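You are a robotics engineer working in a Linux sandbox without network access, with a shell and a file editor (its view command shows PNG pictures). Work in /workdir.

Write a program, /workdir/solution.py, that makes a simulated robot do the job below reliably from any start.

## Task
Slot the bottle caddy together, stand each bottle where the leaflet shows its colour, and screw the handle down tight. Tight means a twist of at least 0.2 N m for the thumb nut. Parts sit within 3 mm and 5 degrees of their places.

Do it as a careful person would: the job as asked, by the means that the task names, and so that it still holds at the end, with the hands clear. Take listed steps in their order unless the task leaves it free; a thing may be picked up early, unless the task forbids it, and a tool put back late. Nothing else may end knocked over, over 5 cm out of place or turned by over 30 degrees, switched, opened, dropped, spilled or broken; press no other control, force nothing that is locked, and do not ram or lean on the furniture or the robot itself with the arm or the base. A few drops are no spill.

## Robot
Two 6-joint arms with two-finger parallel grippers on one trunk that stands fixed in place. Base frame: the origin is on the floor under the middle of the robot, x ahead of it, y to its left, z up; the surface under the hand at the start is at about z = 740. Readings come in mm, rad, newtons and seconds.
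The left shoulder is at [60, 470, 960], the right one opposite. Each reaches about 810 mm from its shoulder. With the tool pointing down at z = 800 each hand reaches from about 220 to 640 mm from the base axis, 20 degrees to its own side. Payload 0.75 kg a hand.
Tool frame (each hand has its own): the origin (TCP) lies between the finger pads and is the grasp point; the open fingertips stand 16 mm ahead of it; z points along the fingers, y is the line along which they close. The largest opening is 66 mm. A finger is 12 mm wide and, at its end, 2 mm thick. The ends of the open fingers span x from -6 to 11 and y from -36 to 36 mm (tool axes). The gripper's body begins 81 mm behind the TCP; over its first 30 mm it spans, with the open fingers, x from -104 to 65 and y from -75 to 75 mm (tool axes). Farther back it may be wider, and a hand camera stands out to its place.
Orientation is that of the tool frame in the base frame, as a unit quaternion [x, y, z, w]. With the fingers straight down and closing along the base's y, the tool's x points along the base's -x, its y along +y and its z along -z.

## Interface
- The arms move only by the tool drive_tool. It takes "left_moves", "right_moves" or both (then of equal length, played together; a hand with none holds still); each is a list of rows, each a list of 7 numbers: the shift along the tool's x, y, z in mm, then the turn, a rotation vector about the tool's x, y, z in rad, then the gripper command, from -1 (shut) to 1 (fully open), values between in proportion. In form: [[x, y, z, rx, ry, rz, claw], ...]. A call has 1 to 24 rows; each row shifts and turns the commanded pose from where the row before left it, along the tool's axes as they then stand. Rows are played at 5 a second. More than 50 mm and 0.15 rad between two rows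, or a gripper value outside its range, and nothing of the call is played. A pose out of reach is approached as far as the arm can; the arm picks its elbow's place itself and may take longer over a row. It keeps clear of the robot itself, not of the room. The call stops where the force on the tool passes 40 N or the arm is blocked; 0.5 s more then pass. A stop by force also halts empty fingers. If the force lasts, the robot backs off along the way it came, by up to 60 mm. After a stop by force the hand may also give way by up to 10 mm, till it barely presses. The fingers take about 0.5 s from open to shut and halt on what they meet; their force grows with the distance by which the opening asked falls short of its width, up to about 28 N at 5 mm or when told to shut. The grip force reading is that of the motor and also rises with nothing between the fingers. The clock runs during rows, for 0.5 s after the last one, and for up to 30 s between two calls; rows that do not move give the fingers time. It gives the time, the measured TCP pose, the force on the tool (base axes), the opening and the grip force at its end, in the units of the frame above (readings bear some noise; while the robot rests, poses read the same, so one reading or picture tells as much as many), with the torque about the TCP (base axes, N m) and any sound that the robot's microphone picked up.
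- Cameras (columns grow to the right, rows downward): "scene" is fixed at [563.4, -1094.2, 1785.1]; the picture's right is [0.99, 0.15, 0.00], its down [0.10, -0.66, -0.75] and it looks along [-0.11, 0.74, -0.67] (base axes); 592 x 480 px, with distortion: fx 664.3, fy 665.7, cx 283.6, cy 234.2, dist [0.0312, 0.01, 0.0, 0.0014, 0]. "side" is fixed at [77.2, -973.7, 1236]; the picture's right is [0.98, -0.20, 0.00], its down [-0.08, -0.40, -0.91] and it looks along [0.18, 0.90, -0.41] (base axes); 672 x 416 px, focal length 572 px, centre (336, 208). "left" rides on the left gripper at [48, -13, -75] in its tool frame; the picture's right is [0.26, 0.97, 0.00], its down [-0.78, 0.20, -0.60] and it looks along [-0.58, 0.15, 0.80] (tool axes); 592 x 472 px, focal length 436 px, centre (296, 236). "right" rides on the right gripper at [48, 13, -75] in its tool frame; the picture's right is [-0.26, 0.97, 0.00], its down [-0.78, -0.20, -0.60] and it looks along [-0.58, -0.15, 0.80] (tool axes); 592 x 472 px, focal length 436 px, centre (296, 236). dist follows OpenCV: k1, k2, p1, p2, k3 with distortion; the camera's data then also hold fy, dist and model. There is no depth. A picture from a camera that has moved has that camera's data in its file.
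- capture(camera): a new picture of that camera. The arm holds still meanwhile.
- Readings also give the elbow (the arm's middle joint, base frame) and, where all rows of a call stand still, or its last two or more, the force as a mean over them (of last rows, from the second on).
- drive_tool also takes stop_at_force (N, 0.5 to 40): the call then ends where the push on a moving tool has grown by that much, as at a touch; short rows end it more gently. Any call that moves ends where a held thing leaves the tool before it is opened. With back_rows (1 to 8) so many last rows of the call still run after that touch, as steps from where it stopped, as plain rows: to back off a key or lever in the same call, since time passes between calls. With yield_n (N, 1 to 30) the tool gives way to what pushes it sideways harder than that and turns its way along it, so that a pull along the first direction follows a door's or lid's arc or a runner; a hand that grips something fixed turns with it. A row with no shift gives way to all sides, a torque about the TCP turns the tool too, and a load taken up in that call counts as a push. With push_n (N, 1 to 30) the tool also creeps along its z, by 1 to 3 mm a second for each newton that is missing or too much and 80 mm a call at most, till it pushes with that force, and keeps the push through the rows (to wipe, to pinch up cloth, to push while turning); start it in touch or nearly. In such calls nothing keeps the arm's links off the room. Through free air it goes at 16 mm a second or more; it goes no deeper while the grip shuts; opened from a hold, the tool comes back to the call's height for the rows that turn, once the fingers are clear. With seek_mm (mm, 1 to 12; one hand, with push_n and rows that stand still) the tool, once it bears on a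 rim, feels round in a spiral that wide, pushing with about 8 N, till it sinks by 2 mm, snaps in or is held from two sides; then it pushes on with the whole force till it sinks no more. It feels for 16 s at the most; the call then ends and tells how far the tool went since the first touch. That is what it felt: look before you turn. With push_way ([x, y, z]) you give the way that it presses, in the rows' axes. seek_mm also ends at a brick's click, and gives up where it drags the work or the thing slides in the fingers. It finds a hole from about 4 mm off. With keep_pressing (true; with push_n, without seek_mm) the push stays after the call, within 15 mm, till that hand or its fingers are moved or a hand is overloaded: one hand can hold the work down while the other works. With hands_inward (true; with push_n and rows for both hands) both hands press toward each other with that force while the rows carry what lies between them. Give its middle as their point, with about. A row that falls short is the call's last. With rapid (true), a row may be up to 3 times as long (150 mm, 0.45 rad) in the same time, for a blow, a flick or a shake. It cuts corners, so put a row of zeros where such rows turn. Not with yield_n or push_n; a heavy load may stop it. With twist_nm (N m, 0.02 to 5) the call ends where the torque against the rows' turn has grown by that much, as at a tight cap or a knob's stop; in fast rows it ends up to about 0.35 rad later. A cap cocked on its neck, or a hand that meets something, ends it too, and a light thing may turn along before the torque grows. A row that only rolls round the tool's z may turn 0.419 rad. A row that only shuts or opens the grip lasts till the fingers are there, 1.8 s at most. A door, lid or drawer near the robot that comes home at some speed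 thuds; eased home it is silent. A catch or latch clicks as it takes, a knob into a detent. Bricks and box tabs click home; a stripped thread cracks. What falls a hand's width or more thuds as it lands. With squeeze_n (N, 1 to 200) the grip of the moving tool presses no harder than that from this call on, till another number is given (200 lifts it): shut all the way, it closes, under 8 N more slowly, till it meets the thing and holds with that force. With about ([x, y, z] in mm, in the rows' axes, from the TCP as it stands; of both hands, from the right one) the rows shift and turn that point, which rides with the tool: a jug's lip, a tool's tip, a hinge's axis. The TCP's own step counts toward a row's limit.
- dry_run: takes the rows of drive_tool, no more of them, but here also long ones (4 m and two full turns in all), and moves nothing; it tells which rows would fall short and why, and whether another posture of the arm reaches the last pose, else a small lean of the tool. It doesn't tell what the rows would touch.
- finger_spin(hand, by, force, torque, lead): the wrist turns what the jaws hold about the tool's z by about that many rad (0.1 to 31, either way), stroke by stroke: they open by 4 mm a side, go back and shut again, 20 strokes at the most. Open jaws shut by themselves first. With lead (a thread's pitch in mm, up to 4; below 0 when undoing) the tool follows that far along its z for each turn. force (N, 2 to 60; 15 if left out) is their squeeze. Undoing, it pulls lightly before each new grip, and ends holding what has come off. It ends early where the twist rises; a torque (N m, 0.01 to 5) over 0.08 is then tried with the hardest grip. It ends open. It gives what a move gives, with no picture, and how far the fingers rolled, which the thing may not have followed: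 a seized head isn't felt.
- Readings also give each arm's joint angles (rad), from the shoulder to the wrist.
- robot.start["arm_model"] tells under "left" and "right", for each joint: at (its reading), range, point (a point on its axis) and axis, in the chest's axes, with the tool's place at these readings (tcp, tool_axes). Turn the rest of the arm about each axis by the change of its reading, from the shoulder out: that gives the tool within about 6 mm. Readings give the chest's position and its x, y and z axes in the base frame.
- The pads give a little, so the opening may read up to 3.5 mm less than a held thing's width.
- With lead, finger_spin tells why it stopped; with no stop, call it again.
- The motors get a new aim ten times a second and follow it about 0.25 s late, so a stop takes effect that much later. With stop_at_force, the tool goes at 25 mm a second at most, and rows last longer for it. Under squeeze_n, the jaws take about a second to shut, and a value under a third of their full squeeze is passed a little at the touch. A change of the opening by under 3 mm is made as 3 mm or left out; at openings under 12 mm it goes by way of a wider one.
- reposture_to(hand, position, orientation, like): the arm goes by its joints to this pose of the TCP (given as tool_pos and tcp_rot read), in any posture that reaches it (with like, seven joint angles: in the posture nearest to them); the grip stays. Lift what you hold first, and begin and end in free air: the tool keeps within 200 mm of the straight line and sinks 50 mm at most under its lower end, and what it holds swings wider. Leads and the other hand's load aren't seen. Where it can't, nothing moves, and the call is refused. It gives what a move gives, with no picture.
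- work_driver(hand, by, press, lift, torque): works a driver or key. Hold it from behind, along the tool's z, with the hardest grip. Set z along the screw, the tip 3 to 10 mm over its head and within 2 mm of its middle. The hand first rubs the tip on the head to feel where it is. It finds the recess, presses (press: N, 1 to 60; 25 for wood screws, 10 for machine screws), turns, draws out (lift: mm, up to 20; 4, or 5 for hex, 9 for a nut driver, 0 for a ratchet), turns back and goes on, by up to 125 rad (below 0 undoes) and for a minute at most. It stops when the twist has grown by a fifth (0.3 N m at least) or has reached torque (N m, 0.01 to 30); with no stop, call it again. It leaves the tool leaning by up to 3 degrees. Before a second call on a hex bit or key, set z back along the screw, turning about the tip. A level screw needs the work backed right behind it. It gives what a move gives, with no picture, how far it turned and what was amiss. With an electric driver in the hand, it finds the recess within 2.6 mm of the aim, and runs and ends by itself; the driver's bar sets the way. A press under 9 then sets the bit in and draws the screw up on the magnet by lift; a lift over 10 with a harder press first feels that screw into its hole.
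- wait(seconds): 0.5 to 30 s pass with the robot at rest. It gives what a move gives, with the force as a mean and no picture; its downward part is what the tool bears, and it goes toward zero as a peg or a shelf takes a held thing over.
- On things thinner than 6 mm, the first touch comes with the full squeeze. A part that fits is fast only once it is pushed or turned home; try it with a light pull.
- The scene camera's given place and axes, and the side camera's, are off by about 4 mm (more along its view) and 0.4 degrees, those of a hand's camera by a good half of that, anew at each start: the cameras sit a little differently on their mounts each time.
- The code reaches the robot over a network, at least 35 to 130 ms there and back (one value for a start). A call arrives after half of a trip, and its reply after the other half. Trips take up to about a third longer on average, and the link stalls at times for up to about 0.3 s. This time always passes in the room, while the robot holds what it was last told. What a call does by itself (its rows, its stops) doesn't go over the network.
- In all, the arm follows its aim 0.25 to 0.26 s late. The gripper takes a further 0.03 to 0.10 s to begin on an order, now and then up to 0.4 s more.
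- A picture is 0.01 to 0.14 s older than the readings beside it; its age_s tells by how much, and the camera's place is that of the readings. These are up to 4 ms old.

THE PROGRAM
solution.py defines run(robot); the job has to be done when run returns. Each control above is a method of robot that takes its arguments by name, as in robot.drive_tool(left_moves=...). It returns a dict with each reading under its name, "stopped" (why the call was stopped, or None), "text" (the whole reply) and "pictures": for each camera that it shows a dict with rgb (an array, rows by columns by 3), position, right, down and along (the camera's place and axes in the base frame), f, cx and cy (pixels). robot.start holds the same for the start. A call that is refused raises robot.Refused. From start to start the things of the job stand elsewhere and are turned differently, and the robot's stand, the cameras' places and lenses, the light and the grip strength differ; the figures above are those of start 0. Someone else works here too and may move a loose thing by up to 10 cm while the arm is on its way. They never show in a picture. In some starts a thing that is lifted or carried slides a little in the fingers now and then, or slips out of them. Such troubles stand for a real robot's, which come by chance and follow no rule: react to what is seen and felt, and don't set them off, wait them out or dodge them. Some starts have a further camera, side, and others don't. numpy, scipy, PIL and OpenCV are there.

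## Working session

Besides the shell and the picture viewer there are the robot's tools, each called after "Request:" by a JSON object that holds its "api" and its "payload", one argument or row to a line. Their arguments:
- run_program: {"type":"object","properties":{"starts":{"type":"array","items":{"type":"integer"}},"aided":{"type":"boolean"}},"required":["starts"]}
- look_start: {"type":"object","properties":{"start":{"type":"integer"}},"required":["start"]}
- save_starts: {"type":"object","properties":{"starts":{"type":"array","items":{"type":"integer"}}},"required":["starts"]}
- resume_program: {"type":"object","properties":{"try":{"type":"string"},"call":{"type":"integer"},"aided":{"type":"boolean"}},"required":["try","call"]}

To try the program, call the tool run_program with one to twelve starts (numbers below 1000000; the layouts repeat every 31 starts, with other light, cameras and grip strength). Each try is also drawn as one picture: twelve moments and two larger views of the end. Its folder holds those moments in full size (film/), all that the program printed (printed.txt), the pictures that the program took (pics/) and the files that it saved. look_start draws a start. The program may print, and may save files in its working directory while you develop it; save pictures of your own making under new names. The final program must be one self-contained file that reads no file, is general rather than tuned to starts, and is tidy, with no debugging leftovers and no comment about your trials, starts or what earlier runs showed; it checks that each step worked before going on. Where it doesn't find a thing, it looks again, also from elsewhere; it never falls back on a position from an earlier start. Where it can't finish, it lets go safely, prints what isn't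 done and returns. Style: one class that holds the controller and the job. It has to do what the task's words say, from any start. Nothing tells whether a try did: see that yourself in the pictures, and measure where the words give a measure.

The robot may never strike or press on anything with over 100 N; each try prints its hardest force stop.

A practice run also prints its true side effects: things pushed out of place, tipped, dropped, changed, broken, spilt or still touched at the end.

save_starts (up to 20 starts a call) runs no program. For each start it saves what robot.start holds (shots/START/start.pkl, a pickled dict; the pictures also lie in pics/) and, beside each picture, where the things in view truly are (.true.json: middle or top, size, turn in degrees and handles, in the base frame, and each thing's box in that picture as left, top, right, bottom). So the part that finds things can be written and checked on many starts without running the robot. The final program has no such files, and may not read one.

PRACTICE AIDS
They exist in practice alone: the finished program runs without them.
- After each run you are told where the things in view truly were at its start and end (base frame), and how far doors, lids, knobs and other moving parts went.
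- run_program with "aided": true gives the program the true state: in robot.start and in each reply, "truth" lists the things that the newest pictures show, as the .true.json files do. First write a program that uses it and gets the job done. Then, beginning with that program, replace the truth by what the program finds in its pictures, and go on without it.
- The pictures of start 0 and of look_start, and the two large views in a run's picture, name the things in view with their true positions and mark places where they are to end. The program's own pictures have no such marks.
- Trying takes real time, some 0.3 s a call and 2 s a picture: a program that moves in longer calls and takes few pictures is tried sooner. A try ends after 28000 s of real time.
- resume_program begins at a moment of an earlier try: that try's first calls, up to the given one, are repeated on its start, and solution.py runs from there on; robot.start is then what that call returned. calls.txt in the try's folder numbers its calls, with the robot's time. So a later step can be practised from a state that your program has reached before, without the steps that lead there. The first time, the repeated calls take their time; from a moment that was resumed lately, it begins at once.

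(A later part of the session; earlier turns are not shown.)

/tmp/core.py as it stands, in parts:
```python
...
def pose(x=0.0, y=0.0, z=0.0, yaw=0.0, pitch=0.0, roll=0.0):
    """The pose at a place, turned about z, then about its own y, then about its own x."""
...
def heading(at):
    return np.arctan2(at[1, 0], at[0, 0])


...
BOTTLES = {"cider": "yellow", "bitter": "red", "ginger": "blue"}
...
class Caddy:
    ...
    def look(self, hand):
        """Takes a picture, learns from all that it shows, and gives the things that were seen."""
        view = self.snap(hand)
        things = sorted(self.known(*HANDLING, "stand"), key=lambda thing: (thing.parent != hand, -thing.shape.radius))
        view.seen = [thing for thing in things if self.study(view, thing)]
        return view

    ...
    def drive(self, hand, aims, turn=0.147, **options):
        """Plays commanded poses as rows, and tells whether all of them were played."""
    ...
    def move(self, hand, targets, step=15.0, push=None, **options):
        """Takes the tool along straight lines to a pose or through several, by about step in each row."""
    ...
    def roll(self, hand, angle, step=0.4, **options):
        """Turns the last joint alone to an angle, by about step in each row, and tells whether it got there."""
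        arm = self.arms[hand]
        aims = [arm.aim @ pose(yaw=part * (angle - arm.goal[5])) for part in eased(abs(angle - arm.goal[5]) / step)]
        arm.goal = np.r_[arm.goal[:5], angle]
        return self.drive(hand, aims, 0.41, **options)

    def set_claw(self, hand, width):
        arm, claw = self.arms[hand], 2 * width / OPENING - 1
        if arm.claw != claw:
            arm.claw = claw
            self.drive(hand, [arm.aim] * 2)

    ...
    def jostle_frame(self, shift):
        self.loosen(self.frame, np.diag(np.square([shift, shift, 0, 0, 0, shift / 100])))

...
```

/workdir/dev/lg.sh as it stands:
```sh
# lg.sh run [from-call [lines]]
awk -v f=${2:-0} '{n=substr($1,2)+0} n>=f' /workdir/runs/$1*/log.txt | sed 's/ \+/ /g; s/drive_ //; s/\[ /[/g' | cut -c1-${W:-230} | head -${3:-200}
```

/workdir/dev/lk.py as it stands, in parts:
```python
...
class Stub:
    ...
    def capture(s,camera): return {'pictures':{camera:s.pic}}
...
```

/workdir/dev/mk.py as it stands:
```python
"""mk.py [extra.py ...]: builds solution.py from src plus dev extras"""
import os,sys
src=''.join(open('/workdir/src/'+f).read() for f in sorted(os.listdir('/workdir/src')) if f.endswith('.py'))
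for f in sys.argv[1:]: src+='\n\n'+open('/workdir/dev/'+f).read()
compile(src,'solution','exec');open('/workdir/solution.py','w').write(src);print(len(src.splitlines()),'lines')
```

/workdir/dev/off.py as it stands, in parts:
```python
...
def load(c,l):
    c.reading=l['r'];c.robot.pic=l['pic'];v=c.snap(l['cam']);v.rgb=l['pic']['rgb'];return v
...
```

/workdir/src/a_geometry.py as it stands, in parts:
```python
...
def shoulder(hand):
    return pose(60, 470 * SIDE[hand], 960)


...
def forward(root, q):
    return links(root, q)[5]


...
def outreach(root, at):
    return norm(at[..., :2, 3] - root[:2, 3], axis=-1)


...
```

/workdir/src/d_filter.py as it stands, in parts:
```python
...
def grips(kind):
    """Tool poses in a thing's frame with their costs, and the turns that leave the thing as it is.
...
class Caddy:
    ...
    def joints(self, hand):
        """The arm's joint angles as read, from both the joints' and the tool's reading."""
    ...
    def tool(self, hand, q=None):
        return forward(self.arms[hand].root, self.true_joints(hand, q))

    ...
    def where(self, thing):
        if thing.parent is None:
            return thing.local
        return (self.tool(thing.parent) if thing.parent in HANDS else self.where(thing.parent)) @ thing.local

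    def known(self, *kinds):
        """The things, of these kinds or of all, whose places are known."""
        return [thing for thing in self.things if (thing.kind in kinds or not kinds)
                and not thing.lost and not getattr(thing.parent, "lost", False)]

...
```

```bash
cd /workdir/dev && W=210 bash lg.sh 031_start96 80 32; echo ......; W=210 bash lg.sh 031_start96 157 22; cat ../runs/031_start96/printed.txt; ls ../runs/031_start96 | head -20
```

```text
[80] r 2 t163 [500.1 -402.4 883.6] F [0.5 -0.2 2. ] Mz 0.05 w 48.2 
[81] r 7 t165 [500.6 -401.9 918.6] F [0.2 -0.9 -1.3] Mz -0.08 w 48.2 
[82] look#28 r bit80/89 gin68/91 | moved []
[82] deliver -> True
[82] park -> True
[82] PARK nut[594.5 113.6 740.1] 
[82] PARK ginger[542.9 -1.4 740.2] 
[82] PICK ginger114 right lean33 cost6 at[542.9 -1.4]
[83] r 17 t171 [556.7 -159.8 973.4] F [-3.2 -2.1 -1.5] Mz -0.02 w 48.2 
[84] r 11 t174 [522. -26.7 927.2] F [-3.2 -2.4 -0.5] Mz -0.03 w 48.2 
[85] look#29 r fra94/88 cid68/60 gin63/69 | moved []
[86] r 9 t176 [537. -1.5 880.9] F [-3. -3.1 0. ] Mz 0.0 w 48.2 
[87] r 2 t178 [536.8 -0.3 881. ] F [-0.7 -1.1 0.6] Mz 0.02 w 27.0 
[88] r 12 t181 [493.6 -43.2 883.5] F [6.9 6.3 -9.4] Mz -0.02 w 27.0 
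[89] look#30 r gin69/50 fra98/60 | moved ['gin[0.4 0.2 -0.3 0.1 -0.1 -0. ]']
[89] pick -> True
[89] DELIVER right ginger[600. -180. 740.]
[90] r 10 t184 [589.9 -176.8 882.6] F [-0.8 0.3 3.2] Mz -0.05 w 27.0 STOP stopped in row 10 (right hand): the arm was blocked; the commanded pose is now the measured one 
[90] deliver RAISED the right arm was stopped on its way
[90] park RAISED the right arm was stopped on its way
[90] park RAISED the right arm was stopped on its way
[90] make_workplace RAISED the right arm was stopped on its way
[90] RECOVER
[90] DELIVER right ginger[502.6 -40.6 740.3]
[91] repost r 0 t185 [589.9 -176.6 882.9] F [2.9 1.1 -5.7] Mz 0.02 w 27.0 
[92] r 10 t188 [496.8 -38.4 933.1] F [2.8 2.5 -5.2] Mz 0.03 w 27.0 
[93] r 9 t190 [494.8 -40.2 892.4] F [-0.5 0.9 -2.7] Mz 0.04 w 27.0 
[94] look#31 r gin69/50 fra97/60 | moved ['gin[0.1 0.2 -0.1 0.1 -0.1 0. ]']
[94] misfit ginger h12 [1.3 -1.2] tilt 0.2
[95] r 5 t193 [495.2 -39. 881.9] F [-1.9 -2.1 1.5] Mz -0.02 w 27.0 
[96] look#32 r gin66/49 fra94/60 | moved ['gin[0.2 0.4 0.1 0.2 -0.1 0. ]']
[96] misfit ginger h0 [2.3 0.2] tilt 0.2
......
[157] look#57 r cid78/91 bit67/79 gin58/62 | moved []
[157] deliver -> True
[157] park -> True
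[157] PARK nut[594.6 113.3 740.1] 
[157] park -> False
[157] PARK nut[320.1 -64. 740.2] 
[157] PICK nut144 left lean15 cost3 at[320.1 -64. ]
[158] r 12 t310 [248.9 -453.1 1098.8] F [1.2 0.2 1.6] Mz 0.02 w 47.9 
[159] l 19 t315 [315.3 -46.4 810.6] F [-1.8 3.1 0.8] Mz -0.02 w 48.2 
[160] look#58 l nut84/87 | moved []
[161] l 9 t317 [318.7 -57.8 756.1] F [-1.4 3.3 1. ] Mz -0.02 w 48.2 
[162] l 2 t319 [318.9 -58.8 756.1] F [-1.6 4.3 0.5] Mz 0.01 w 24.5 
[163] l 7 t321 [319.1 -60.6 794.6] F [1.3 -1.6 -2.4] Mz 0.02 w 24.5 
[164] look#59 l nut80/86 | moved ['nut[0. -0.3 -0.4 0.2 -0. 0. ]']
[164] pick -> True
[164] DELIVER left nut[260. 300. 740.]
[165] l 24 t323 [332.5 5.8 792. ] F [-2.3 3.2 -0.3] Mz 0.02 w 0.0 STOP stopped in row 6 (left hand): the held thing left the tool; the commanded pose is now the measured one 
[165] deliver RAISED the left arm was stopped on its way
[165] park RAISED the left arm was stopped on its way
[165] make_workplace RAISED the left arm was stopped on its way
[165] RECOVER
[165] DELIVER left nut[321. -63.5 740.1]
Trouble: the right arm was stopped on its way
Trouble: the left arm was stopped on its way
Trouble: the nut slipped out of the left hand
calls 867 looks 331 cpu 205
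calls.txt
film
film.png
log.txt
looks.pkl
moves.pkl
pics
printed.txt
solution.py
state_0_recover.bin
state_128_make_workplace.bin
state_128_park.bin
state_135_deliver.bin
state_143_park.bin
state_149_deliver.bin
state_157_park.bin
state_164_deliver.bin
state_165_deliver.bin
state_165_recover.bin
state_168_recover.bin
```

```bash
cd /workdir/dev && for s in 94 96 101 115; do echo == $s; W=120 bash lg.sh 031_start$s 0 9000 | awk '/SCREW/{p=1} p&&/\] [lr] 4 t/{printf "%s/%s ", $(NF-2), $NF} p&&/STOP/{printf "STOP "} /screw ->/{p=0; print $0}'; done; sed -n '700,745p' ../runs/031_start93/calls.txt | cut -c1-200 | head -8; grep -l finger_spin ../runs/*/solution.py
```

```text
== 94
STOP 0.05/24.2 0.08/24.2 0.06/24.2 0.1/24.2 0.16/24.2 0.19/24.2 0.22/24.2 0.29/24.2 0.34/24.3 [703] screw -> True
STOP 0.02/24.8 0.08/24.8 0.11/24.8 0.12/24.8 0.18/24.8 0.2/24.8 0.24/25.0 0.26/25.0 0.19/25.0 0.15/24.8 0.07/24.3 0.14/24.3 0.18/24.2 0.28/24.2 0.32/24.2 0.35/24.3 [799] screw -> True
== 96
STOP 0.04/24.8 0.07/24.8 0.07/24.8 0.12/24.8 0.13/24.8 0.17/24.8 0.1/24.8 0.03/24.5 0.12/24.5 0.17/24.1 0.25/24.1 0.31/24.1 0.4/24.1 [789] screw -> True
STOP 0.39/24.5 [866] screw -> True
== 101
STOP 0.35/24.9 [616] screw -> True
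STOP 0.29/24.9 0.22/24.9 0.19/24.5 0.16/24.3 0.24/24.3 0.35/24.1 [698] screw -> True
== 115
STOP 0.0/24.5 0.04/24.5 -0.01/24.5 0.06/24.3 0.01/24.3 0.06/24.3 0.05/24.3 0.02/24.3 0.05/24.3 0.03/24.3 0.04/24.3 0.04/24.3 0.05/24.3 -0.02/24.3 0.06/24.3 0.04/24.3 0.07/24.3 0.05/24.3 0.01/24.3 -0.01/24.3 0.06/24.3 0.02/24.3 0.04/24.3 0.03/24.3 STOP 0.18/24.9 0.19/24.9 0.26/24.9 0.26/24.9 0.22/24.9 0.06/24.5 0.09/24.3 0.18/24.1 0.2/24.1 0.23/24.1 0.29/24.1 0.32/24.1 0.27/24.1 0.04/23.9 0.19/23.8 0.08/23.4 0.09/23.2 0.19/23.0 0.14/22.2 0.25/22.2 0.44/22.2 [802] screw -> True
STOP 0.37/24.7 [892] screw -> True
700 1143.2 s capture
701 1144.5 s drive_tool
702 1145.7 s drive_tool
703 1150.3 s drive_tool
704 1151.5 s drive_tool
705 1155.3 s drive_tool
706 1155.3 s capture
707 1156.7 s drive_tool
../runs/016_start2/solution.py
../runs/016_start4/solution.py
../runs/017_start2/solution.py
../runs/018_start2/solution.py
../runs/018_start4/solution.py
../runs/019_start4/solution.py
../runs/020_start2/solution.py
../runs/026_start2/solution.py
```

```bash
cd /workdir/dev && cat py; cat res.py | cut -c1-220; cat lk.py | cut -c1-200; cat crop.py | cut -c1-200; cat ed.py; cat off.py | cut -c1-200; ls
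```

```text
#!/bin/bash
cd /workdir/dev; PYTHONPATH=/workdir/dev:$PYTHONPATH python "$@"
"""res.py run (lookindex|statefile) main.py|code : builds solution.py that resumes from a frozen state"""
import sys,glob,pickle,base64,zlib,subprocess,os
d=glob.glob(f'/workdir/runs/{sys.argv[1]}*')[0];f=open(d+'/looks.pkl','rb');start=pickle.load(f)
if sys.argv[2].isdigit():
    for i in range(int(sys.argv[2])+1): l=pickle.load(f)
    state,call=l['state'],l['call']-1
else:
    n=glob.glob(d+f'/state_{sys.argv[2]}*')[0];state=open(n,'rb').read();call=int(os.path.basename(n).split('_')[1])
code=open(sys.argv[3]).read() if sys.argv[3].endswith('.py') else 'def GO(c):\n    '+sys.argv[3].replace('\\n','\n    ')
start.pop('truth',None)
open('/workdir/dev/m_res.py','w').write(f"RESUME=({base64.b64encode(pickle.dumps(start))!r},{base64.b64encode(state)!r},{call})\n{code}\nMAIN=GO\n")
subprocess.run(['python','/workdir/dev/mk.py','dbg.py','m_res.py']);print('resume',os.path.basename(d),'call',call)
from off import *
exec(open('/workdir/dev/dbg.py').read());np.set_printoptions(precision=2)
class Stub:
    Refused=KeyError
    def capture(s,camera): return {'pictures':{camera:s.pic}}
def looks(run):
    f=open((glob.glob(f'/workdir/runs/{run}*/looks.pkl')+glob.glob(f'/workdir/dev/keep/{run}*/looks.pkl'))[0],'rb');out=[]
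    try:
        while 1: out.append(pickle.load(f))
    except (EOFError,pickle.UnpicklingError): pass
    r=Stub();r.start=out[0];return r,out[1:]
def at(r,l):
    c=Caddy(r);thaw(c,l['state'] if isinstance(l,dict) else open(l,'rb').read())
    if isinstance(l,dict): r.pic={**l['pic'],'rgb':cv2.imdecode(l['pic']['rgb'],1)}
    return c
def show(r,l,sc=1,learn=True):
    c=at(r,l);v=c.look(l['hand']) if learn else c.snap(l['hand']);v.rgb=r.pic['rgb']
    return c,draw(v,[x for x in (c.compare(v,t) for t in c.known() if t.kind!='leaflet') if x],sc)
# crop.py run:idx,idx kind [half] : zoomed raw crops round a thing, with and without the model's edges
from lk import *
kind=sys.argv[2];half=int(sys.argv[3]) if len(sys.argv)>3 else 60;ims=[]
run,idx=sys.argv[1].split(':');r,L=looks(run)
for i in eval(f'[{idx}]'):
    c=at(r,L[i]);v=c.look(L[i]['hand']);rgb=r.pic['rgb']
    held=[a.held for a in c.arms.values() if a.held and a.held.kind==kind]
    cam=inv(c.camera(v))
    t=held[0] if held else min(c.known(kind),key=lambda t:norm(project(v,carry(cam@c.where(t),t.shape.middle))-v.centre))
    p=project(v,carry(cam@c.where(t),t.shape.middle));sc=200/half
    M=np.array([[sc,0,200-p[0]*sc],[0,sc,200-p[1]*sc]])
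    raw=cv2.warpAffine(rgb,M,(400,400),flags=cv2.INTER_CUBIC);ov=raw.copy()
    for o in c.known():
        x=o.kind!='leaflet' and c.compare(v,o)
        if x:
            for q,w in zip(x.pixels,x.weight): cv2.circle(ov,tuple(int(a) for a in M@[*q,1]),1,(0,255,0) if w>.4 else (255,0,0),-1)
    cv2.putText(raw,f"{i}{L[i]['hand'][0]}",(5,20),0,.7,(255,255,0),2);ims+=[raw[...,::-1],ov[...,::-1]]
sheet(ims,4)
import os
os.chdir('/workdir')
A,B,C,D,E,F,G,H=sorted('src/'+f for f in os.listdir('src') if f.endswith('.py'))
def sub(f,a,b,n=1):
    s=open(f).read();assert a in s,(f,a);open(f,'w').write(s.replace(a,b,n))
def between(f,a,b,new):
    s=open(f).read();i=s.index(a);j=s.index(b,i) if b else len(s);open(f,'w').write(s[:i]+new+s[j:])
"""offline helpers: replay logged pictures through the filter"""
import os
os.environ['OMP_NUM_THREADS']='1'
import pickle,sys,time,glob,collections
src=''.join(open('/workdir/src/'+f).read() for f in sorted(os.listdir('/workdir/src')) if f.endswith('.py'))
open('/tmp/core.py','w').write(src)
exec(compile(src,'/tmp/core.py','exec'),globals())
cv2.setNumThreads(1)
np.set_printoptions(precision=2,suppress=True,linewidth=180,legacy='1.25')
TRUTH=pickle.load(open('/workdir/dev/truth.pkl','rb'))
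class Replay:
    Refused=KeyError
    def __init__(s,start): s.start=pickle.load(open(f'/workdir/shots/{start}/start.pkl','rb'))
    def capture(s,camera): return {'pictures':{camera:s.pic}}
def load(c,l):
    c.reading=l['r'];c.robot.pic=l['pic'];v=c.snap(l['cam']);v.rgb=l['pic']['rgb'];return v
def kind_of(n):
    for k in('frame','stand','middle','side','cross','cider','bitter','ginger','handle','nut'):
        if k in n: return k
def seed(c,things,sd=1.):
    things=[t for t in things if t['centre'][1]>-600]
    m=[t for t in things if 'middle' in t['name']][0];x=[t for t in things if 'cross' in t['name']][0]
    S=pose(*m['centre'][:2],740,m['yaw']*DEG)
    if (inv(S)@np.r_[x['centre'],1])[1]<0: S=S@pose(yaw=np.pi)
    c.anchor(c.stand,None,S,upright('stand',sd,.01))
    for t in things:
        k=kind_of(t['name'])
        if k and k not in BOARDS+('stand',):
            th=[x for x in c.things if x.kind==k and x.lost][0]
            c.anchor(th,None,pose(*t['centre'][:2],740,t['yaw']*DEG*(k not in ROUND)),upright(k,sd,.01))
def draw(v,results,sc=1,mask=False):
    im=cv2.resize(v.rgb[:,:,::-1].copy(),None,fx=sc,fy=sc,interpolation=cv2.INTER_CUBIC)
    if mask:
        m=cv2.resize(v.mask.astype(np.uint8),None,fx=sc,fy=sc,interpolation=0);im[cv2.morphologyEx(m,cv2.MORPH_GRADIENT,np.ones((2,2)))>0]=(255,0,255)
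    for r in results:
        for u,w in zip(r.pixels,r.weight): cv2.circle(im,tuple(((u+.5)*sc).astype(int)),1 if sc>=2 else 0,(0,int(255*w),int(255*(1-w))),-1)
    return cv2.rotate(im,cv2.ROTATE_180)
def sheet(ims,n,name='a'):
    ims=list(ims)
    while len(ims)%n: ims.append(ims[0]*0)
    cv2.imwrite(f'/workdir/view/{name}.png',np.vstack([np.hstack(ims[i:i+n]) for i in range(0,len(ims),n)]))
all.sh
an1.py
an2.py
an3.py
an4.py
an5.py
an6.py
an7.py
base0.py
body.pkl
brief.sh
col.pkl
col.py
cover.py
crop.py
dbg.py
dims.py
e_motion.old
ed.py
f2.py
f3.py
fake.py
fit1.pkl
fit1.py
fit2.pkl
fit2.py
fitb.py
fitn.py
front.pkl
geo0.py
keep
lay.py
leaf.pkl
lg.sh
lk.py
m0.pkl
m1.pkl
m2.pkl
m4.pkl
m5.pkl
m6.pkl
m_b.py
m_n.py
m_p.py
m_q.py
m_res.py
m_survey.py
mk.py
off.py
p1.py
p2.py
p3.py
p4.py
p5.py
p6.py
p7.py
p8.py
p_body.py
p_lift.py
py
rect.py
res.py
s1.py
s2.py
sheet.py
src_bak1
t1.py
t10.py
t11.py
t12.py
t13.py
t14.py
t15.py
t16.py
t17.py
t18.py
t19.py
t2.py
t20.py
t3.pkl
t3.py
t4.pkl
t4.py
t5.py
t6.py
t7.py
t8.py
t9.py
tab.py
top.py
truth.pkl
```

```bash
cd /workdir/dev && for r in 016_start2 017_start2 018_start4 019_start4 020_start2 026_start2; do echo == $r; W=330 bash lg.sh $r 0 9000 | grep "finger" | tail -3; done; echo; W=120 bash lg.sh 026_start2 0 9000 | tail -60 | cut -c1-110; cat m_n.py | cut -c1-220
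```

```text
== 016_start2
== 017_start2
== 018_start4
== 019_start4
== 020_start2
[325] finger r 0 {'by': 31, 'force': 15, 'torque': 0.35, 'lead': 1} t704 [316.4 -83.5 941.9] F [-0.2 -1.9 -0.8] Mz -0.02 w 38.6 fingers rolled: 15.708 | strokes: 6
[326] finger r 0 {'by': 31, 'force': 15, 'torque': 0.35, 'lead': 1} t741 [316.6 -85. 944.6] F [1.5 1.8 0.9] Mz 0.03 w 0.0 STOP the grip shut on nothing fingers rolled: 2.112 | strokes: 3 | stopped: the grip shut on nothing
[327] finger r 0 {'by': 31, 'force': 15, 'torque': 0.35, 'lead': 1} t743 [316.6 -85. 944.6] F [1. 1.9 0.7] Mz -0.02 w 0.0 STOP the jaws are shut, and hold nothing fingers rolled: 0.0 | strokes: 0 | stopped: the jaws are shut, and hold nothing
== 026_start2
[574] finger r 0 {'by': 31, 'force': 15, 'torque': 0.35, 'lead': 1} t1024 [324.6 -71.5 949.1] F [-1.2 -1.9 -1.2] Mz 0.02 w 38.6 fingers rolled: 15.882 | strokes: 6
[577] finger r 0 {'by': 31, 'force': 15, 'torque': 0.35, 'lead': 1} t1125 [327.1 -68.5 941.9] F [0.2 0.9 0.2] Mz 0.04 w 65.7 fingers rolled: 10.681 | strokes: 7
[580] finger r 0 {'by': 31, 'force': 15, 'torque': 0.35, 'lead': 1} t1199 [320.2 -65.4 940. ] F [-1.3 -1. -0.1] Mz -0.03 w 39.8 STOP it turns too hard, or the strokes slip, at about 0.29 N m fingers rolled: 12.147 | strokes: 9 | stopped: it turns too hard, or the strokes slip, at about 0.29 N m

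[552] FILL nut[325.1 -64.9 925.8]
[552] PICK nut138 right lean0 cost3 at[414.1 -140.5]
[553] l 15 t930 [250.8 443.3 1100.6] F [0.9 0.5 1.2] Mz 0.0 w 62.0 
[554] r 2 t931 [162.6 -94. 1035.1] F [-0.3 0.9 1.1] Mz -0.03 w 48.0 
[555] r 16 t935 [307.2 -132.2 999.1] F [-2.3 -1.9 -1.7] Mz 0.03 w 48.0 
[556] r 10 t938 [416.2 -147.6 818.2] F [-1.9 -2.7 -0.2] Mz 0.02 w 48.0 
[557] look#0 r nut76/91 | moved []
[558] r 9 t941 [415.9 -149.3 762.9] F [-0.4 -0.5 0.4] Mz 0.04 w 48.0 
[559] r 2 t942 [416.6 -148.8 762.8] F [0.7 -0.5 0.8] Mz -0.01 w 24.4 
[560] r 7 t944 [415.1 -149.6 794.9] F [0.2 1.2 -3. ] Mz -0.04 w 24.4 
[561] look#1 r nut79/90 | moved ['nut[0.3 1. -0.5 2.1 -0.6 -0. ]']
[561] pick -> True
[561] DELIVER right nut[325.1 -64.9 925.8]
[562] r 10 t947 [413. -148.9 963.1] F [1. -0.8 -2.2] Mz 0.03 w 24.4 
[563] r 8 t950 [325.1 -73.2 984.2] F [-0.9 -0.7 -1.1] Mz -0.02 w 24.4 
[564] l 2 t951 [249.9 444.6 1100.5] F [1.5 -0.5 1.3] Mz -0.03 w 65.9 
[565] l 17 t956 [338.1 101.3 1103.2] F [-3.2 2.3 -1.5] Mz -0.03 w 65.9 
[566] look#2 l fra74/46 han62/79 sid73/34 sid54/45 cid58/47 bit63/69 gin61/63 nut66/92 | moved ['nut[0. -0.2 -
[567] look#3 r nut79/88 fra86/49 han79/81 gin58/70 | moved ['nut[0. -0.1 -0.2 0.3 -0.1 -0. ]']
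[568] r 7 t959 [324.7 -72.9 956.9] F [0.1 0.5 1.7] Mz -0.03 w 24.4 
[569] look#4 l fra74/57 han56/81 sid72/39 sid57/41 cid57/82 bit65/69 gin60/63 nut72/90 | moved ['bit[1.1 -1.7 
[570] look#5 r nut76/85 fra87/55 han79/84 gin64/59 | moved ['nut[0.1 0.1 0.1 0.3 -0.1 -0. ]']
[570] misfit nut h193 [0.7 0.3] tilt 0.2
[571] r 5 t962 [325.4 -73.2 949.5] F [-1.3 -0.4 11.3] Mz 0.02 w 24.4 
[572] look#6 l fra73/65 han58/87 sid78/40 sid59/40 cid57/82 bit65/68 gin55/62 nut67/90 | moved ['nut[-0.1 -0.2
[573] look#7 r nut78/84 fra87/50 han76/84 gin69/59 | moved ['nut[-0. 0.3 0.1 0.9 -0.2 0. ]']
[573] misfit nut h186 [0.2 0.2] tilt 0.3
[573] SCREW
[574] finger r 0 {'by': 31, 'force': 15, 'torque': 0.35, 'lead': 1} t1024 [324.6 -71.5 949.1] F [-1.2 -1.9 -1.
[575] look#8 l fra71/56 han58/86 sid73/36 sid52/35 cid56/81 bit66/67 gin60/62 nut70/88 | moved []
[576] look#9 r fra85/55 han76/71 gin66/41 nut73/83 | moved []
[576] misfit nut h186 [0.2 -2.3] tilt 0.1
[576] tool in nut [-0. 0.7 22.2] 178.85546155986157 [[321.0, 44.0, 912.0], [234.0, 403.0, 747.0], [326.0, -66.
[577] finger r 0 {'by': 31, 'force': 15, 'torque': 0.35, 'lead': 1} t1125 [327.1 -68.5 941.9] F [0.2 0.9 0.2] 
[578] look#10 l fra72/48 han63/87 sid79/41 sid55/33 cid52/76 bit63/68 gin62/64 nut70/91 | moved []
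[579] look#11 r fra91/86 han79/89 sid71/64 mid53/41 cro70/59 cid66/87 cid65/67 bit60/54 gin57/75 nut71/91 | mo
[579] misfit nut h186 [0.1 -3.9] tilt 0.3
[579] tool in nut [2.4 -2.2 16.7] 178.74533334140534 [[320.0, 46.0, 912.0], [234.0, 403.0, 747.0], [326.0, -66
[580] finger r 0 {'by': 31, 'force': 15, 'torque': 0.35, 'lead': 1} t1199 [320.2 -65.4 940. ] F [-1.3 -1. -0.1
[581] look#12 l fra64/43 han68/91 sid62/40 bit57/69 gin61/64 nut78/90 | moved []
[582] look#13 r fra72/38 han58/75 bit65/60 gin54/61 nut70/89 | moved []
[582] misfit nut h186 [0.4 -5.2] tilt 0.1
[582] tool in nut [6.9 4.2 16.2] 178.80590915372508 [[321.0, 44.0, 912.0], [234.0, 403.0, 747.0], [325.0, -67.
[583] repost r 0 t1201 [320.2 -65.3 939.9] F [0.7 1.3 4. ] Mz 0.0 w 39.6 
[584] r 2 t1202 [320.2 -65.2 940.1] F [1.5 0.8 0.5] Mz 0.01 w 47.6 
[585] r 7 t1205 [319.8 -65.2 973. ] F [1. 0.8 -1.2] Mz 0.02 w 47.6 
[585] deliver -> True
[585] misfit nut h186 [0.4 -5.2] tilt 0.1
def GO(c):
    hand = 'right'; arm = c.arms[hand]; seat = max(c.open_seats('nut'), key=lambda seat: c.where(seat)[0, 3])
    thing = [t for t in c.known('nut') if t.parent is c.frame][0]; grip = grips('nut').tools[0]
    c.look(hand)
    at = c.where(thing); tool = c.tool(hand)
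    c.move(hand, at @ pose(yaw=heading(inv(at) @ tool) - heading(grip)) @ grip, 10)
    c.set_claw(hand, 0)
    for k in range(16):
        c.roll(hand, arm.goal[5] + 0.08, 0.04)
        m = c.reading[hand + '_moment'][2]
        c.drive(hand, [arm.aim] * 2)
        c.say('TW', round(arm.goal[5], 3), round(c.joints(hand)[5], 3), m, c.reading[hand + '_moment'][2], c.reading['text'][-90:].replace('\n', '|'))
    c.let_go(hand, 'nut'); c.look(hand); c.misfit(thing, c.where(seat))
```

```bash
cd /workdir/dev && ls -d ../runs/02[6-9]* ../runs/030*; grep -h "TW" ../runs/0[23]*/log.txt | cut -c1-150 | head -40; cat > /tmp/t.py <<'E'
from off import *
def moves(run):
    f=open(glob.glob(f'/workdir/runs/{run}/moves.pkl')[0],'rb');o=[]
    try:
        while 1:o.append(pickle.load(f))
    except EOFError: return o
np.set_printoptions(precision=3)
for m in moves('031_start93'):
    if 714<=m['call']<=741: print(m['call'], m['q'], round(m['cmd'][-1][5]-m['q'][5],3))
E
./py /tmp/t.py
```

```text
../runs/026_start2
../runs/027_start2
../runs/028_start2
../runs/029_start8
../runs/030_start8
[627] TW -2.613 -2.632 0.23 0.17 [-0.1, -0.0, 959.9]|chest axes: [[1.0, 0.0, 0.0001], [0.0, 1.0, 0.0], [-0.0001, 0.0, 1.0]]
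[629] TW -2.533 -2.56 0.25 0.29  [0.0, -0.0, 959.9]|chest axes: [[1.0, 0.0, 0.0], [0.0, 1.0, -0.0001], [0.0, 0.0001, 1.0]]
[631] TW -2.453 -2.494 0.38 0.37 sition: [0.0, -0.0, 959.9]|chest axes: [[1.0, 0.0, 0.0], [0.0, 1.0, 0.0], [0.0, 0.0, 1.0]]
[633] TW -2.373 -2.421 0.46 0.44  0.1, 959.9]|chest axes: [[1.0, 0.0, -0.0001], [0.0, 1.0, -0.0001], [0.0001, 0.0001, 1.0]]
[635] TW -2.293 -2.332 0.35 0.35 sition: [0.0, -0.0, 959.9]|chest axes: [[1.0, 0.0, 0.0], [0.0, 1.0, 0.0], [0.0, 0.0, 1.0]]
[637] TW -2.213 -2.243 0.3 0.29 sition: [0.0, -0.0, 959.9]|chest axes: [[1.0, 0.0, 0.0], [0.0, 1.0, 0.0], [0.0, 0.0, 1.0]]
[639] TW -2.133 -2.149 0.18 0.13 : [0.0, 0.1, 959.9]|chest axes: [[1.0, 0.0, 0.0], [0.0, 1.0, -0.0001], [0.0, 0.0001, 1.0]]
[641] TW -2.053 -2.075 0.22 0.18  0.1, 959.9]|chest axes: [[1.0, 0.0, -0.0001], [0.0, 1.0, -0.0001], [0.0001, 0.0001, 1.0]]
[643] TW -1.973 -2.002 0.32 0.27  0.1, 959.9]|chest axes: [[1.0, 0.0, -0.0001], [0.0, 1.0, -0.0001], [0.0001, 0.0001, 1.0]]
[645] TW -1.893 -1.909 0.13 0.13  0.1, 959.9]|chest axes: [[1.0, 0.0, -0.0001], [0.0, 1.0, -0.0001], [0.0001, 0.0001, 1.0]]
[647] TW -1.813 -1.805 -0.1 -0.07  [0.1, -0.0, 959.9]|chest axes: [[1.0, 0.0, -0.0001], [0.0, 1.0, 0.0], [0.0001, 0.0, 1.0]]
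[649] TW -1.733 -1.733 0.01 0.01 sition: [0.0, -0.0, 959.9]|chest axes: [[1.0, 0.0, 0.0], [0.0, 1.0, 0.0], [0.0, 0.0, 1.0]]
[651] TW -1.653 -1.655 0.01 0.03  [0.1, -0.0, 959.9]|chest axes: [[1.0, 0.0, -0.0001], [0.0, 1.0, 0.0], [0.0001, 0.0, 1.0]]
[653] TW -1.573 -1.62 0.43 0.4  [0.0, -0.1, 959.9]|chest axes: [[1.0, 0.0, 0.0], [0.0, 1.0, 0.0001], [0.0, -0.0001, 1.0]]
[655] TW -1.493 -1.55 0.59 0.48  [0.0, -0.1, 959.9]|chest axes: [[1.0, 0.0, 0.0], [0.0, 1.0, 0.0001], [0.0, -0.0001, 1.0]]
[657] TW -1.413 -1.433 0.15 0.18  [0.0, -0.1, 959.9]|chest axes: [[1.0, 0.0, 0.0], [0.0, 1.0, 0.0001], [0.0, -0.0001, 1.0]]
714 [ 0.789  0.23   1.682  0.052  1.238 -2.686] -0.001
715 [ 0.788  0.23   1.682  0.052  1.238 -2.687] 0.0
716 [ 0.788  0.229  1.681  0.053  1.236 -2.665] 0.029
717 [ 0.787  0.229  1.681  0.053  1.234 -2.608] 0.021
718 [ 0.785  0.229  1.682  0.056  1.233 -2.562] 0.025
719 [ 0.785  0.229  1.681  0.055  1.232 -2.508] 0.021
720 [ 0.785  0.229  1.682  0.056  1.231 -2.452] 0.015
721 [ 0.784  0.229  1.683  0.056  1.231 -2.393] 0.006
722 [ 0.784  0.229  1.682  0.056  1.23  -2.349] 0.012
723 [ 0.785  0.229  1.682  0.054  1.232 -2.296] 0.009
724 [ 0.784  0.229  1.682  0.057  1.232 -2.255] 0.018
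725 [ 0.785  0.228  1.682  0.056  1.234 -2.204] 0.017
726 [ 0.785  0.227  1.683  0.054  1.232 -2.165] 0.029
727 [ 0.783  0.227  1.683  0.056  1.232 -2.121] 0.034
728 [ 0.783  0.227  1.682  0.054  1.232 -2.064] 0.027
729 [ 0.782  0.227  1.683  0.052  1.23  -2.004] 0.017
730 [ 0.78   0.227  1.682  0.052  1.23  -1.944] 0.007
731 [ 0.778  0.227  1.682  0.053  1.23  -1.899] 0.012
732 [ 0.777  0.227  1.682  0.052  1.23  -1.854] 0.017
733 [ 0.775  0.227  1.682  0.053  1.23  -1.805] 0.018
734 [ 0.774  0.228  1.682  0.053  1.23  -1.762] 0.025
735 [ 0.771  0.227  1.683  0.052  1.23  -1.7  ] 0.013
736 [ 0.77   0.227  1.682  0.053  1.232 -1.647] 0.01
737 [ 0.768  0.227  1.682  0.053  1.236 -1.585] -0.002
738 [ 0.768  0.227  1.682  0.051  1.236 -1.541] 0.004
739 [ 0.767  0.227  1.682  0.047  1.238 -1.485] -0.002
740 [ 0.751  0.222  1.684  0.038  1.255 -1.216] 3.915
```

```bash
cd /workdir/dev && grep -n "nut" ../src/b_shapes.py | cut -c1-200; grep -n "def finger_shape" -A22 ../src/b_shapes.py | cut -c1-200; cat > m_n.py <<'E'
def GO(c):
    hand = 'right'; arm = c.arms[hand]
    nut = [t for t in c.known('nut') if t.parent is c.frame][0]; grip = grips('nut').tools[0]
    def true():
        c.robot.capture(camera=hand)
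        t = [t for t in c.robot.truth if 'nut' in t['name']]
        t = min(t, key=lambda t: norm(np.array(t['centre']) - c.where(nut)[:3, 3]))
        return t
    def take(dz=0, dx=0, back=None):
        c.set_claw(hand, 38)
        if back is not None: c.roll(hand, back)
        c.jostle_frame(1); c.look(hand)
        at = c.where(nut)
        c.move(hand, at @ pose(yaw=heading(inv(at) @ c.tool(hand)) - heading(grip)) @ grip @ pose(dx, 0, dz), 10)
        c.set_claw(hand, 0)
    def steps(n, tag, tr=False):
        out = []
        for k in range(n):
            c.roll(hand, arm.goal[5] + 0.05, 0.03)
            r = c.reading
            out.append(f"{r[hand + '_moment'][2]:.2f}/{1000 * (arm.goal[5] - c.joints(hand)[5]):.0f}/{r[hand + '_width']}" + (f"/{true()['yaw']}" if tr else ''))
        print(tag, ' '.join(out), 'grip', r[hand + '_grip_force'], 'yaw', true()['yaw'])
    take()
    print(true())
    c.roll(hand, -0.9)
    take(back=-2.5)
    print(true())
    steps(14, 'first', True)
    take(back=-2.5); steps(12, 'second', True)
    take(back=-2.5); steps(12, 'third', True)
    for dz in (2, -3, -6):
        take(dz, back=-2.5); steps(12, f'dz{dz}')
    for dx in (3, -3):
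        take(0, dx, back=-2.5); steps(12, f'dx{dx}')
    for k in range(3):
        take(back=-2.5); c.drive(hand, [arm.aim @ pose(yaw=0.35), arm.aim @ pose(yaw=0.7)], 0.41); arm.goal[5] += 0.7
        print('fast', c.reading[hand + '_moment'], true()['yaw'])
    c.set_claw(hand, 38); print(true())
E
python res.py 031_start93 291 m_n.py
```

```text
90:ROUND = (*BOTTLES, "nut")
147:    if kind == "nut":
172:def finger_shape(side):
173-    """A finger with its pad in the plane y = 0, and the edges of it that its own camera sees."""
174-    def section(z, x0, x1, y0, y1):
175-        return box(x0, x1, side * y0, side * y1, z, z)[:4]
176-    waist, heel = section(-12, -12, 14, 0, 14), section(-50, -25, 22, 6, 30)
177-    shape = solid([np.vstack([section(16, -2, 8.5, 0, 2.5), waist]), np.vstack([waist, heel]),
178-                   np.vstack([heel, section(-81, -18, 18, 8, 30)])], step=8, grain=12)
179-    lines = [((8.554, 2.94, 14), (15.853, 18.403, -22), 24), ((-2.246, 0.109, 14), (-17.305, 4.27, -28), 24),
180-             ((4, -0.087, 15.857), (-3, -0.029, 15.62), 6)]
181-    shape.marks = np.vstack([np.linspace(a, b, count) for a, b, count in lines]) * [1, side, 1]
182-    shape.mark_ways = unit(np.vstack([[np.subtract(b, a)] * count for a, b, count in lines]) * [1, side, 1])
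183-    return shape
184-
185-
186-@cache
187-def arm_shapes(hand):
188-    """Upper arm, forearm, wrist and gripper body, in the frames that links() gives."""
189-    y = -13 * SIDE[hand]
190-    gripper = [box(-20, 18, -75, 75, -102, -76), box(-26, 22, -26, 26, -150, -102),
191-               box(-106, -26, -25, 25, -142, -94), box(18, 65, y - 12, y + 12, -94, -71)]
192-    return [solid(pieces, step=grain, grain=grain) for pieces, grain in (
193-        ([box(-70, 30, -35, 35, 0, 330)], 60), ([box(-25, 25, -35, 35, -25, 300)], 30),
194-        ([box(-28, 28, -32, 32, -25, 50)], 20), (gripper, 14))]
2114 lines
resume 031_start93 call 705
```

Request:
{"api": "resume_program", "payload": {
  "try": "031_start93",
  "call": 705,
  "aided": true
}}

```text
start 93: the program ran to its end; ended at 1361 s after 213 calls; force stops 0; side effects: none; picture: runs/032_start93/film.png
truly, at the start (base frame, mm): caddy frame middle [486.0, 36.0, 834.0], turned -19.0 degrees; side board middle [370.0, 377.0, 779.0], turned -132.0 degrees; side board middle [399.0, 351.0, 779.0], turned -132.0 degrees; middle board middle [427.0, 325.0, 779.0], turned -132.0 degrees; cross board middle [455.0, 300.0, 779.0], turned -132.0 degrees; cross board middle [483.0, 274.0, 779.0], turned -132.0 degrees; bitter stubby bottle middle [228.0, -113.0, 812.0], turned 144.0 degrees; bitter stubby bottle middle [408.0, -333.0, 812.0], turned 175.0 degrees; cider stubby bottle middle [286.0, -319.0, 812.0], turned 32.0 degrees; cider stubby bottle middle [302.0, -194.0, 812.0], turned 152.0 degrees; ginger stubby bottle middle [467.0, -221.0, 812.0], turned 164.0 degrees; ginger stubby bottle middle [271.0, -482.0, 812.0], turned 110.0 degrees; handle bar middle [570.0,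 298.0, 747.0], turned -104.0 degrees; thumb nut middle [411.0, -115.0, 747.0], turned 161.0 degrees; thumb nut middle [259.0, 108.0, 747.0], turned 87.0 degrees; board stand middle [427.0, 325.0, 751.0], turned -132.0 degrees
truly, at the end (base frame, mm): caddy frame middle [331.0, -63.0, 834.0], turned -85.0 degrees; side board middle [399.0, -57.0, 783.0], turned 95.0 degrees; side board middle [262.0, -70.0, 783.0], turned 95.0 degrees; middle board middle [330.0, -63.0, 783.0], turned 95.0 degrees; cross board middle [327.0, -30.0, 783.0], turned -175.0 degrees; cross board middle [334.0, -97.0, 783.0], turned -175.0 degrees; bitter stubby bottle middle [291.0, 1.0, 824.0], turned -177.0 degrees; bitter stubby bottle middle [370.0, -126.0, 824.0], turned -103.0 degrees; cider stubby bottle middle [297.0, -65.0, 824.0], turned 82.0 degrees; cider stubby bottle middle [365.0, -61.0, 824.0], turned -170.0 degrees; ginger stubby bottle middle [358.0, 9.0, 824.0], turned -131.0 degrees; ginger stubby bottle middle [304.0, -135.0, 824.0], turned 65.0 degrees; handle bar middle [331.0, -64.0, 912.0], turned -85.0 degrees; thumb nut middle [341.0, -174.0, 927.0], turned -115.0 degrees; thumb nut middle [367.0, 522.0, 747.0], turned 159.0 degrees; board stand middle [428.0, 324.0, 751.0], turned -133.0 degrees
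{'name': 'thumb nut', 'centre': [342.0, -173.0, 927.0], 'size': [26.0, 26.0, 14.0], 'yaw': 29.0, 'tilt': 0, 'foot_top_z': [920.0, 934.0]}
{'name': 'thumb nut', 'centre': [342.0, -173.0, 927.0], 'size': [26.0, 26.0, 14.0], 'yaw': -72.0, 'tilt': 0, 'foot_top_z': [920.0, 934.0]}
first 0.04/2/25.1/-75.0 0.07/-0/25.1/-77.0 0.04/6/25.1/-80.0 0.02/2/25.1/-83.0 0.07/10/25.1/-85.0 0.05/9/25.1/-88.0 0.07/11/25.1/-91.0 0.10/10/25.1/-94.0 0.14/6/24.8/-95.0 0.11/7/24.8/-95.0 0.05/4/24.8/-95.0 0.10/11/24.4/-96.0 0.15/14/24.4/-97.0 0.23/19/24.4/-99.0 grip 21.8 yaw -99.0
second -0.02/-2/24.4/-99.0 0.12/16/24.4/-99.0 0.15/24/24.4/-99.0 0.19/26/24.4/-100.0 0.24/25/24.4/-102.0 0.21/35/24.4/-103.0 0.27/39/24.4/-105.0 0.27/35/24.8/-106.0 0.23/31/24.8/-106.0 0.18/25/24.8/-106.0 0.02/5/24.8/-106.0 0.11/7/24.4/-106.0 grip 21.8 yaw -106.0
third 0.08/13/24.8/-106.0 0.04/11/24.8/-106.0 0.06/6/24.4/-106.0 0.12/16/24.4/-106.0 0.15/19/24.4/-106.0 0.17/15/24.4/-107.0 0.17/25/24.4/-107.0 0.22/24/24.4/-107.0 0.02/1/24.1/-107.0 0.02/6/23.8/-107.0 0.06/5/23.4/-107.0 0.09/13/23.1/-107.0 grip 22.1 yaw -107.0
dz2 0.10/22/25.1 0.10/19/25.1 0.08/20/24.8 0.09/20/24.4 0.10/21/24.4 0.13/26/24.4 0.23/37/24.4 0.33/40/24.4 0.29/41/24.8 0.24/32/24.8 0.15/21/24.8 0.09/17/24.4 grip 21.8 yaw -108.0
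dz-3 0.10/13/25.1 0.09/12/25.1 0.02/6/24.8 0.05/2/24.8 0.03/2/24.8 0.15/15/24.4 0.26/28/24.4 0.30/30/24.4 0.26/25/24.8 0.21/18/24.8 0.20/12/24.8 0.04/2/24.8 grip 22.1 yaw -109.0
dz-6 0.17/16/24.8 0.13/14/24.8 0.07/12/24.8 0.09/13/24.4 0.12/17/24.4 0.16/15/24.4 0.21/19/24.4 0.27/32/24.4 0.27/32/24.4 0.25/23/24.8 0.20/24/24.8 0.02/8/24.4 grip 22.1 yaw -110.0
dx3 0.02/-3/23.1 0.07/7/22.8 0.10/12/22.8 0.06/1/22.1 0.17/16/22.1 0.43/54/22.1 0.49/53/22.4 0.17/18/21.4 0.19/20/20.8 0.21/28/18.8 0.36/40/18.5 0.07/6/16.5 grip 21.6 yaw -113.0
dx-3 0.22/31/25.1 0.14/23/25.1 0.17/17/25.1 0.11/18/25.1 0.08/9/24.8 0.06/7/24.8 0.14/15/24.4 0.22/25/24.4 0.28/35/24.8 0.27/23/24.8 0.25/30/24.8 0.20/22/25.1 grip 21.8 yaw -114.0
fast [-0.02, 0.01, 0.18] -114.0
fast [0.06, -0.06, 0.02] -114.0
fast [-0.06, -0.06, 0.24] -115.0
{'name': 'thumb nut', 'centre': [341.0, -174.0, 927.0], 'size': [26.0, 26.0, 14.0], 'yaw': -115.0, 'tilt': 0, 'foot_top_z': [920.0, 934.0]}
calls 918 looks 12 cpu 5
```

```bash
cd /workdir/dev && cat >> off.py <<'E'
def moves(run):
    f=open(glob.glob(f'/workdir/runs/{run}/moves.pkl')[0],'rb');o=[]
    try:
        while 1:o.append(pickle.load(f))
    except EOFError: return o
E
grep -n "def lead" -B32 -A16 ../src/a_geometry.py | cut -c1-170; cat > /tmp/t.py <<'E'
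from off import *
np.set_printoptions(precision=3)
for m in moves('031_start96'):
    if 86<=m['call']<=95:
        r=shoulder(m['hand']);print(m['call'], m['q'], m['q']-m['goal'], m['lag'], round(outreach(r,forward(r,m['q']))),m['F'])
        if m['call'] in (88,90,92): print([(round(outreach(r,forward(r,q))),round(forward(r,q)[2,3])) for q in m['cmd']])
E
./py /tmp/t.py
```

```text
114-    wrist = rolled @ pose(pitch=q[4])
115-    return base, upper, fore, rolled, wrist, wrist @ pose(z=HAND, yaw=q[5])
116-
117-
118-def forward(root, q):
119-    return links(root, q)[5]
120-
121-
122-def joint_twists(root, q):
123-    frames = links(root, q)
124-    axes = np.array([frame[:3, axis] for frame, axis in zip(frames, (2, 1, 1, 2, 1, 2))])
125-    return np.hstack([np.cross([frame[:3, 3] for frame in frames], axes), axes]).T
126-
127-
128-def inverse(root, tool):
129-    """Joint angles for a tool pose; beyond reach they stretch the arm toward it."""
130-    tool = inv(root) @ tool
131-    wrist = tool[:3, 3] - HAND * tool[:3, 2]
132-    bend = np.arccos(np.clip((wrist @ wrist - UPPER_ARM ** 2 - FOREARM ** 2) / (2 * UPPER_ARM * FOREARM), -1, 1))
133-    swing = np.arctan2(wrist[1], wrist[0])
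134-    rise = (np.arctan2(np.hypot(wrist[0], wrist[1]), wrist[2])
135-            - np.arctan2(FOREARM * np.sin(bend), UPPER_ARM + FOREARM * np.cos(bend)))
136-    rest = pose(yaw=swing, pitch=rise + bend)[:3, :3].T @ tool[:3, :3]
137-    return np.array([swing, rise - ELBOW_BEND, bend + ELBOW_BEND, np.arctan2(rest[1, 2], rest[0, 2]),
138-                     np.arccos(np.clip(rest[2, 2], -1, 1)), np.arctan2(rest[2, 1], -rest[2, 0])])
139-
140-
141-def slack(q):
142-    """How far the joint angles stay inside their working range."""
143-    return min((q - JOINT_LOW).min(), (JOINT_HIGH - q).min())
144-
145-
146:def lead(q, way, force=np.zeros(3), load=0.0):
147-    """How far the joints' commands have to lead for weight, a load's weight, friction and a force of the tool."""
148-    root = np.eye(4)
149-    place = forward(root, q)[:3, 3]
150-    reach, burden = norm(place[:2]), 1 + 0.095 * load
151-    weight = np.array([0, 0.039 * reach, 9, 0, 0, 0]) * burden
152-    friction = np.array([1.5, 0.028 * reach * burden, 8, 2, 4, 2.5])
153-    return (way * friction - weight + joint_twists(root, q).T @ np.r_[force, np.cross(place, force)] / STIFFNESS) / 1000
154-
155-
156-def outreach(root, at):
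157-    return norm(at[..., :2, 3] - root[:2, 3], axis=-1)
158-
159-
160-def eased(length):
161-    """The parts of the way at each row of a move that starts and ends gently, by at most 1 / length a row."""
162-    count = int(length) + min(3, 1 + int(2 * length))
86 [0.733 0.864 0.92  0.206 0.791 2.695] [-0.001 -0.003  0.006 -0.    -0.01   0.003] [-0.001 -0.001  0.001 -0.004  0.002 -0.002] 669 [-3.0, -3.1, 0.0]
87 [0.735 0.868 0.909 0.201 0.799 2.697] [ 0.002  0.004 -0.01  -0.005  0.008  0.003] [-0.001 -0.002  0.003 -0.004  0.002 -0.001] 669 [-0.7, -1.1, 0.6]
88 [0.728 0.652 1.287 0.238 0.695 2.65 ] [ 0.     0.052  0.001  0.004  0.002 -0.004] [-0.001 -0.002  0.003 -0.004  0.002 -0.001] 608 [6.9, 6.3, -9.4]
[(673, 927), (669, 933), (663, 936), (654, 935), (644, 934), (635, 933), (626, 932), (617, 932), (619, 945), (619, 953), (618, 956), (618, 956)]
90 [0.452 0.646 1.299 0.253 0.696 2.622] [0. 0. 0. 0. 0. 0.] [-0.001  0.012  0.003 -0.003  0.002 -0.002] 606 [-0.8, 0.3, 3.2]
[(617, 939), (616, 942), (615, 945), (614, 948), (614, 953), (613, 957), (613, 962), (612, 965), (612, 967), (612, 967)]
92 [0.733 0.578 1.272 0.223 0.707 2.663] [ 0.001 -0.023 -0.008 -0.004  0.007  0.004] [-0.001  0.012  0.003 -0.003  0.002 -0.002] 614 [2.8, 2.5, -5.2]
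[(614, 934), (616, 943), (616, 947), (617, 952), (617, 957), (618, 961), (618, 966), (618, 970), (619, 972), (619, 972)]
93 [0.731 0.627 1.319 0.253 0.637 2.634] [-0.    -0.001  0.006  0.007 -0.006 -0.001] [-0.001  0.006  0.001 -0.004  0.004 -0.001] 611 [-0.5, 0.9, -2.7]
95 [0.732 0.646 1.322 0.258 0.617 2.623] [ 0.001 -0.002 -0.007  0.001  0.008  0.003] [-0.001  0.006  0.003 -0.002  0.002 -0.001] 613 [-1.9, -2.1, 1.5]
```

```bash
cd /workdir/dev && cat > /tmp/t.py <<'E'
from off import *
np.set_printoptions(precision=3)
for d in sorted(glob.glob('/workdir/runs/0[23]*/moves.pkl')):
    run=d.split('/')[-2];out=[]
    for m in moves(run):
        if m['held'] in BOTTLES:
            r=shoulder(m['hand']);a,b=(outreach(r,forward(r,m[k])) for k in('q0','q'))
            if max(a,b)>570 and m['way'][1]<-0.9: out.append(f"{a:.0f}>{b:.0f}:{1000*(m['q'][1]-m['cmd'][-1][1]):.0f}")
    if out: print(run,' '.join(out))
E
./py /tmp/t.py; cat p_lift.py | cut -c1-200
```

```text
021_start2 579>579:54 579>542:50 577>575:55 575>576:57 576>577:51 576>576:50 583>581:52 581>578:55 578>578:54 578>578:54 578>578:53 577>578:60 572>572:53 621>620:59 624>624:53 624>619:51 619>619:45 619>619:41 619>620:36 654>653:56 653>654:56 654>655:57 654>652:53 652>652:51 652>651:53 651>650:53 652>652:55 655>653:54 655>655:59
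025_start2 581>578:53 578>537:48 728>612:52 612>525:37
031_start103 640>609:52 609>440:34 604>601:55 601>502:46
031_start115 678>603:52 603>449:33 603>601:52 601>548:50 608>608:55 608>433:35 715>600:50 596>593:52 593>544:44
031_start96 654>611:53 611>515:41 669>608:104 605>614:53 623>622:53 622>478:39 612>608:56 608>559:56
def GO(c):
    h='left';a=c.arms[h]
    def rep(t): q=c.joints(h);print(t,(q*1000).round()[1:3],((q-inverse(shoulder(h),a.aim))*1000).round()[[1,2,4]],np.array(c.reading[h+'_tool_pos']),c.reading[h+'_contact_force'],round(c.reading['t']
    rep('0')
    for k in range(6):
        q=inverse(shoulder(h),a.aim);q[1]-=.015;c.drive(h,[forward(shoulder(h),q)]*2);rep('up')
    for k in range(3):
        q=inverse(shoulder(h),a.aim);q[2]+=.04;q[1]-=.03;c.drive(h,[forward(shoulder(h),q)]*2);rep('in')
```

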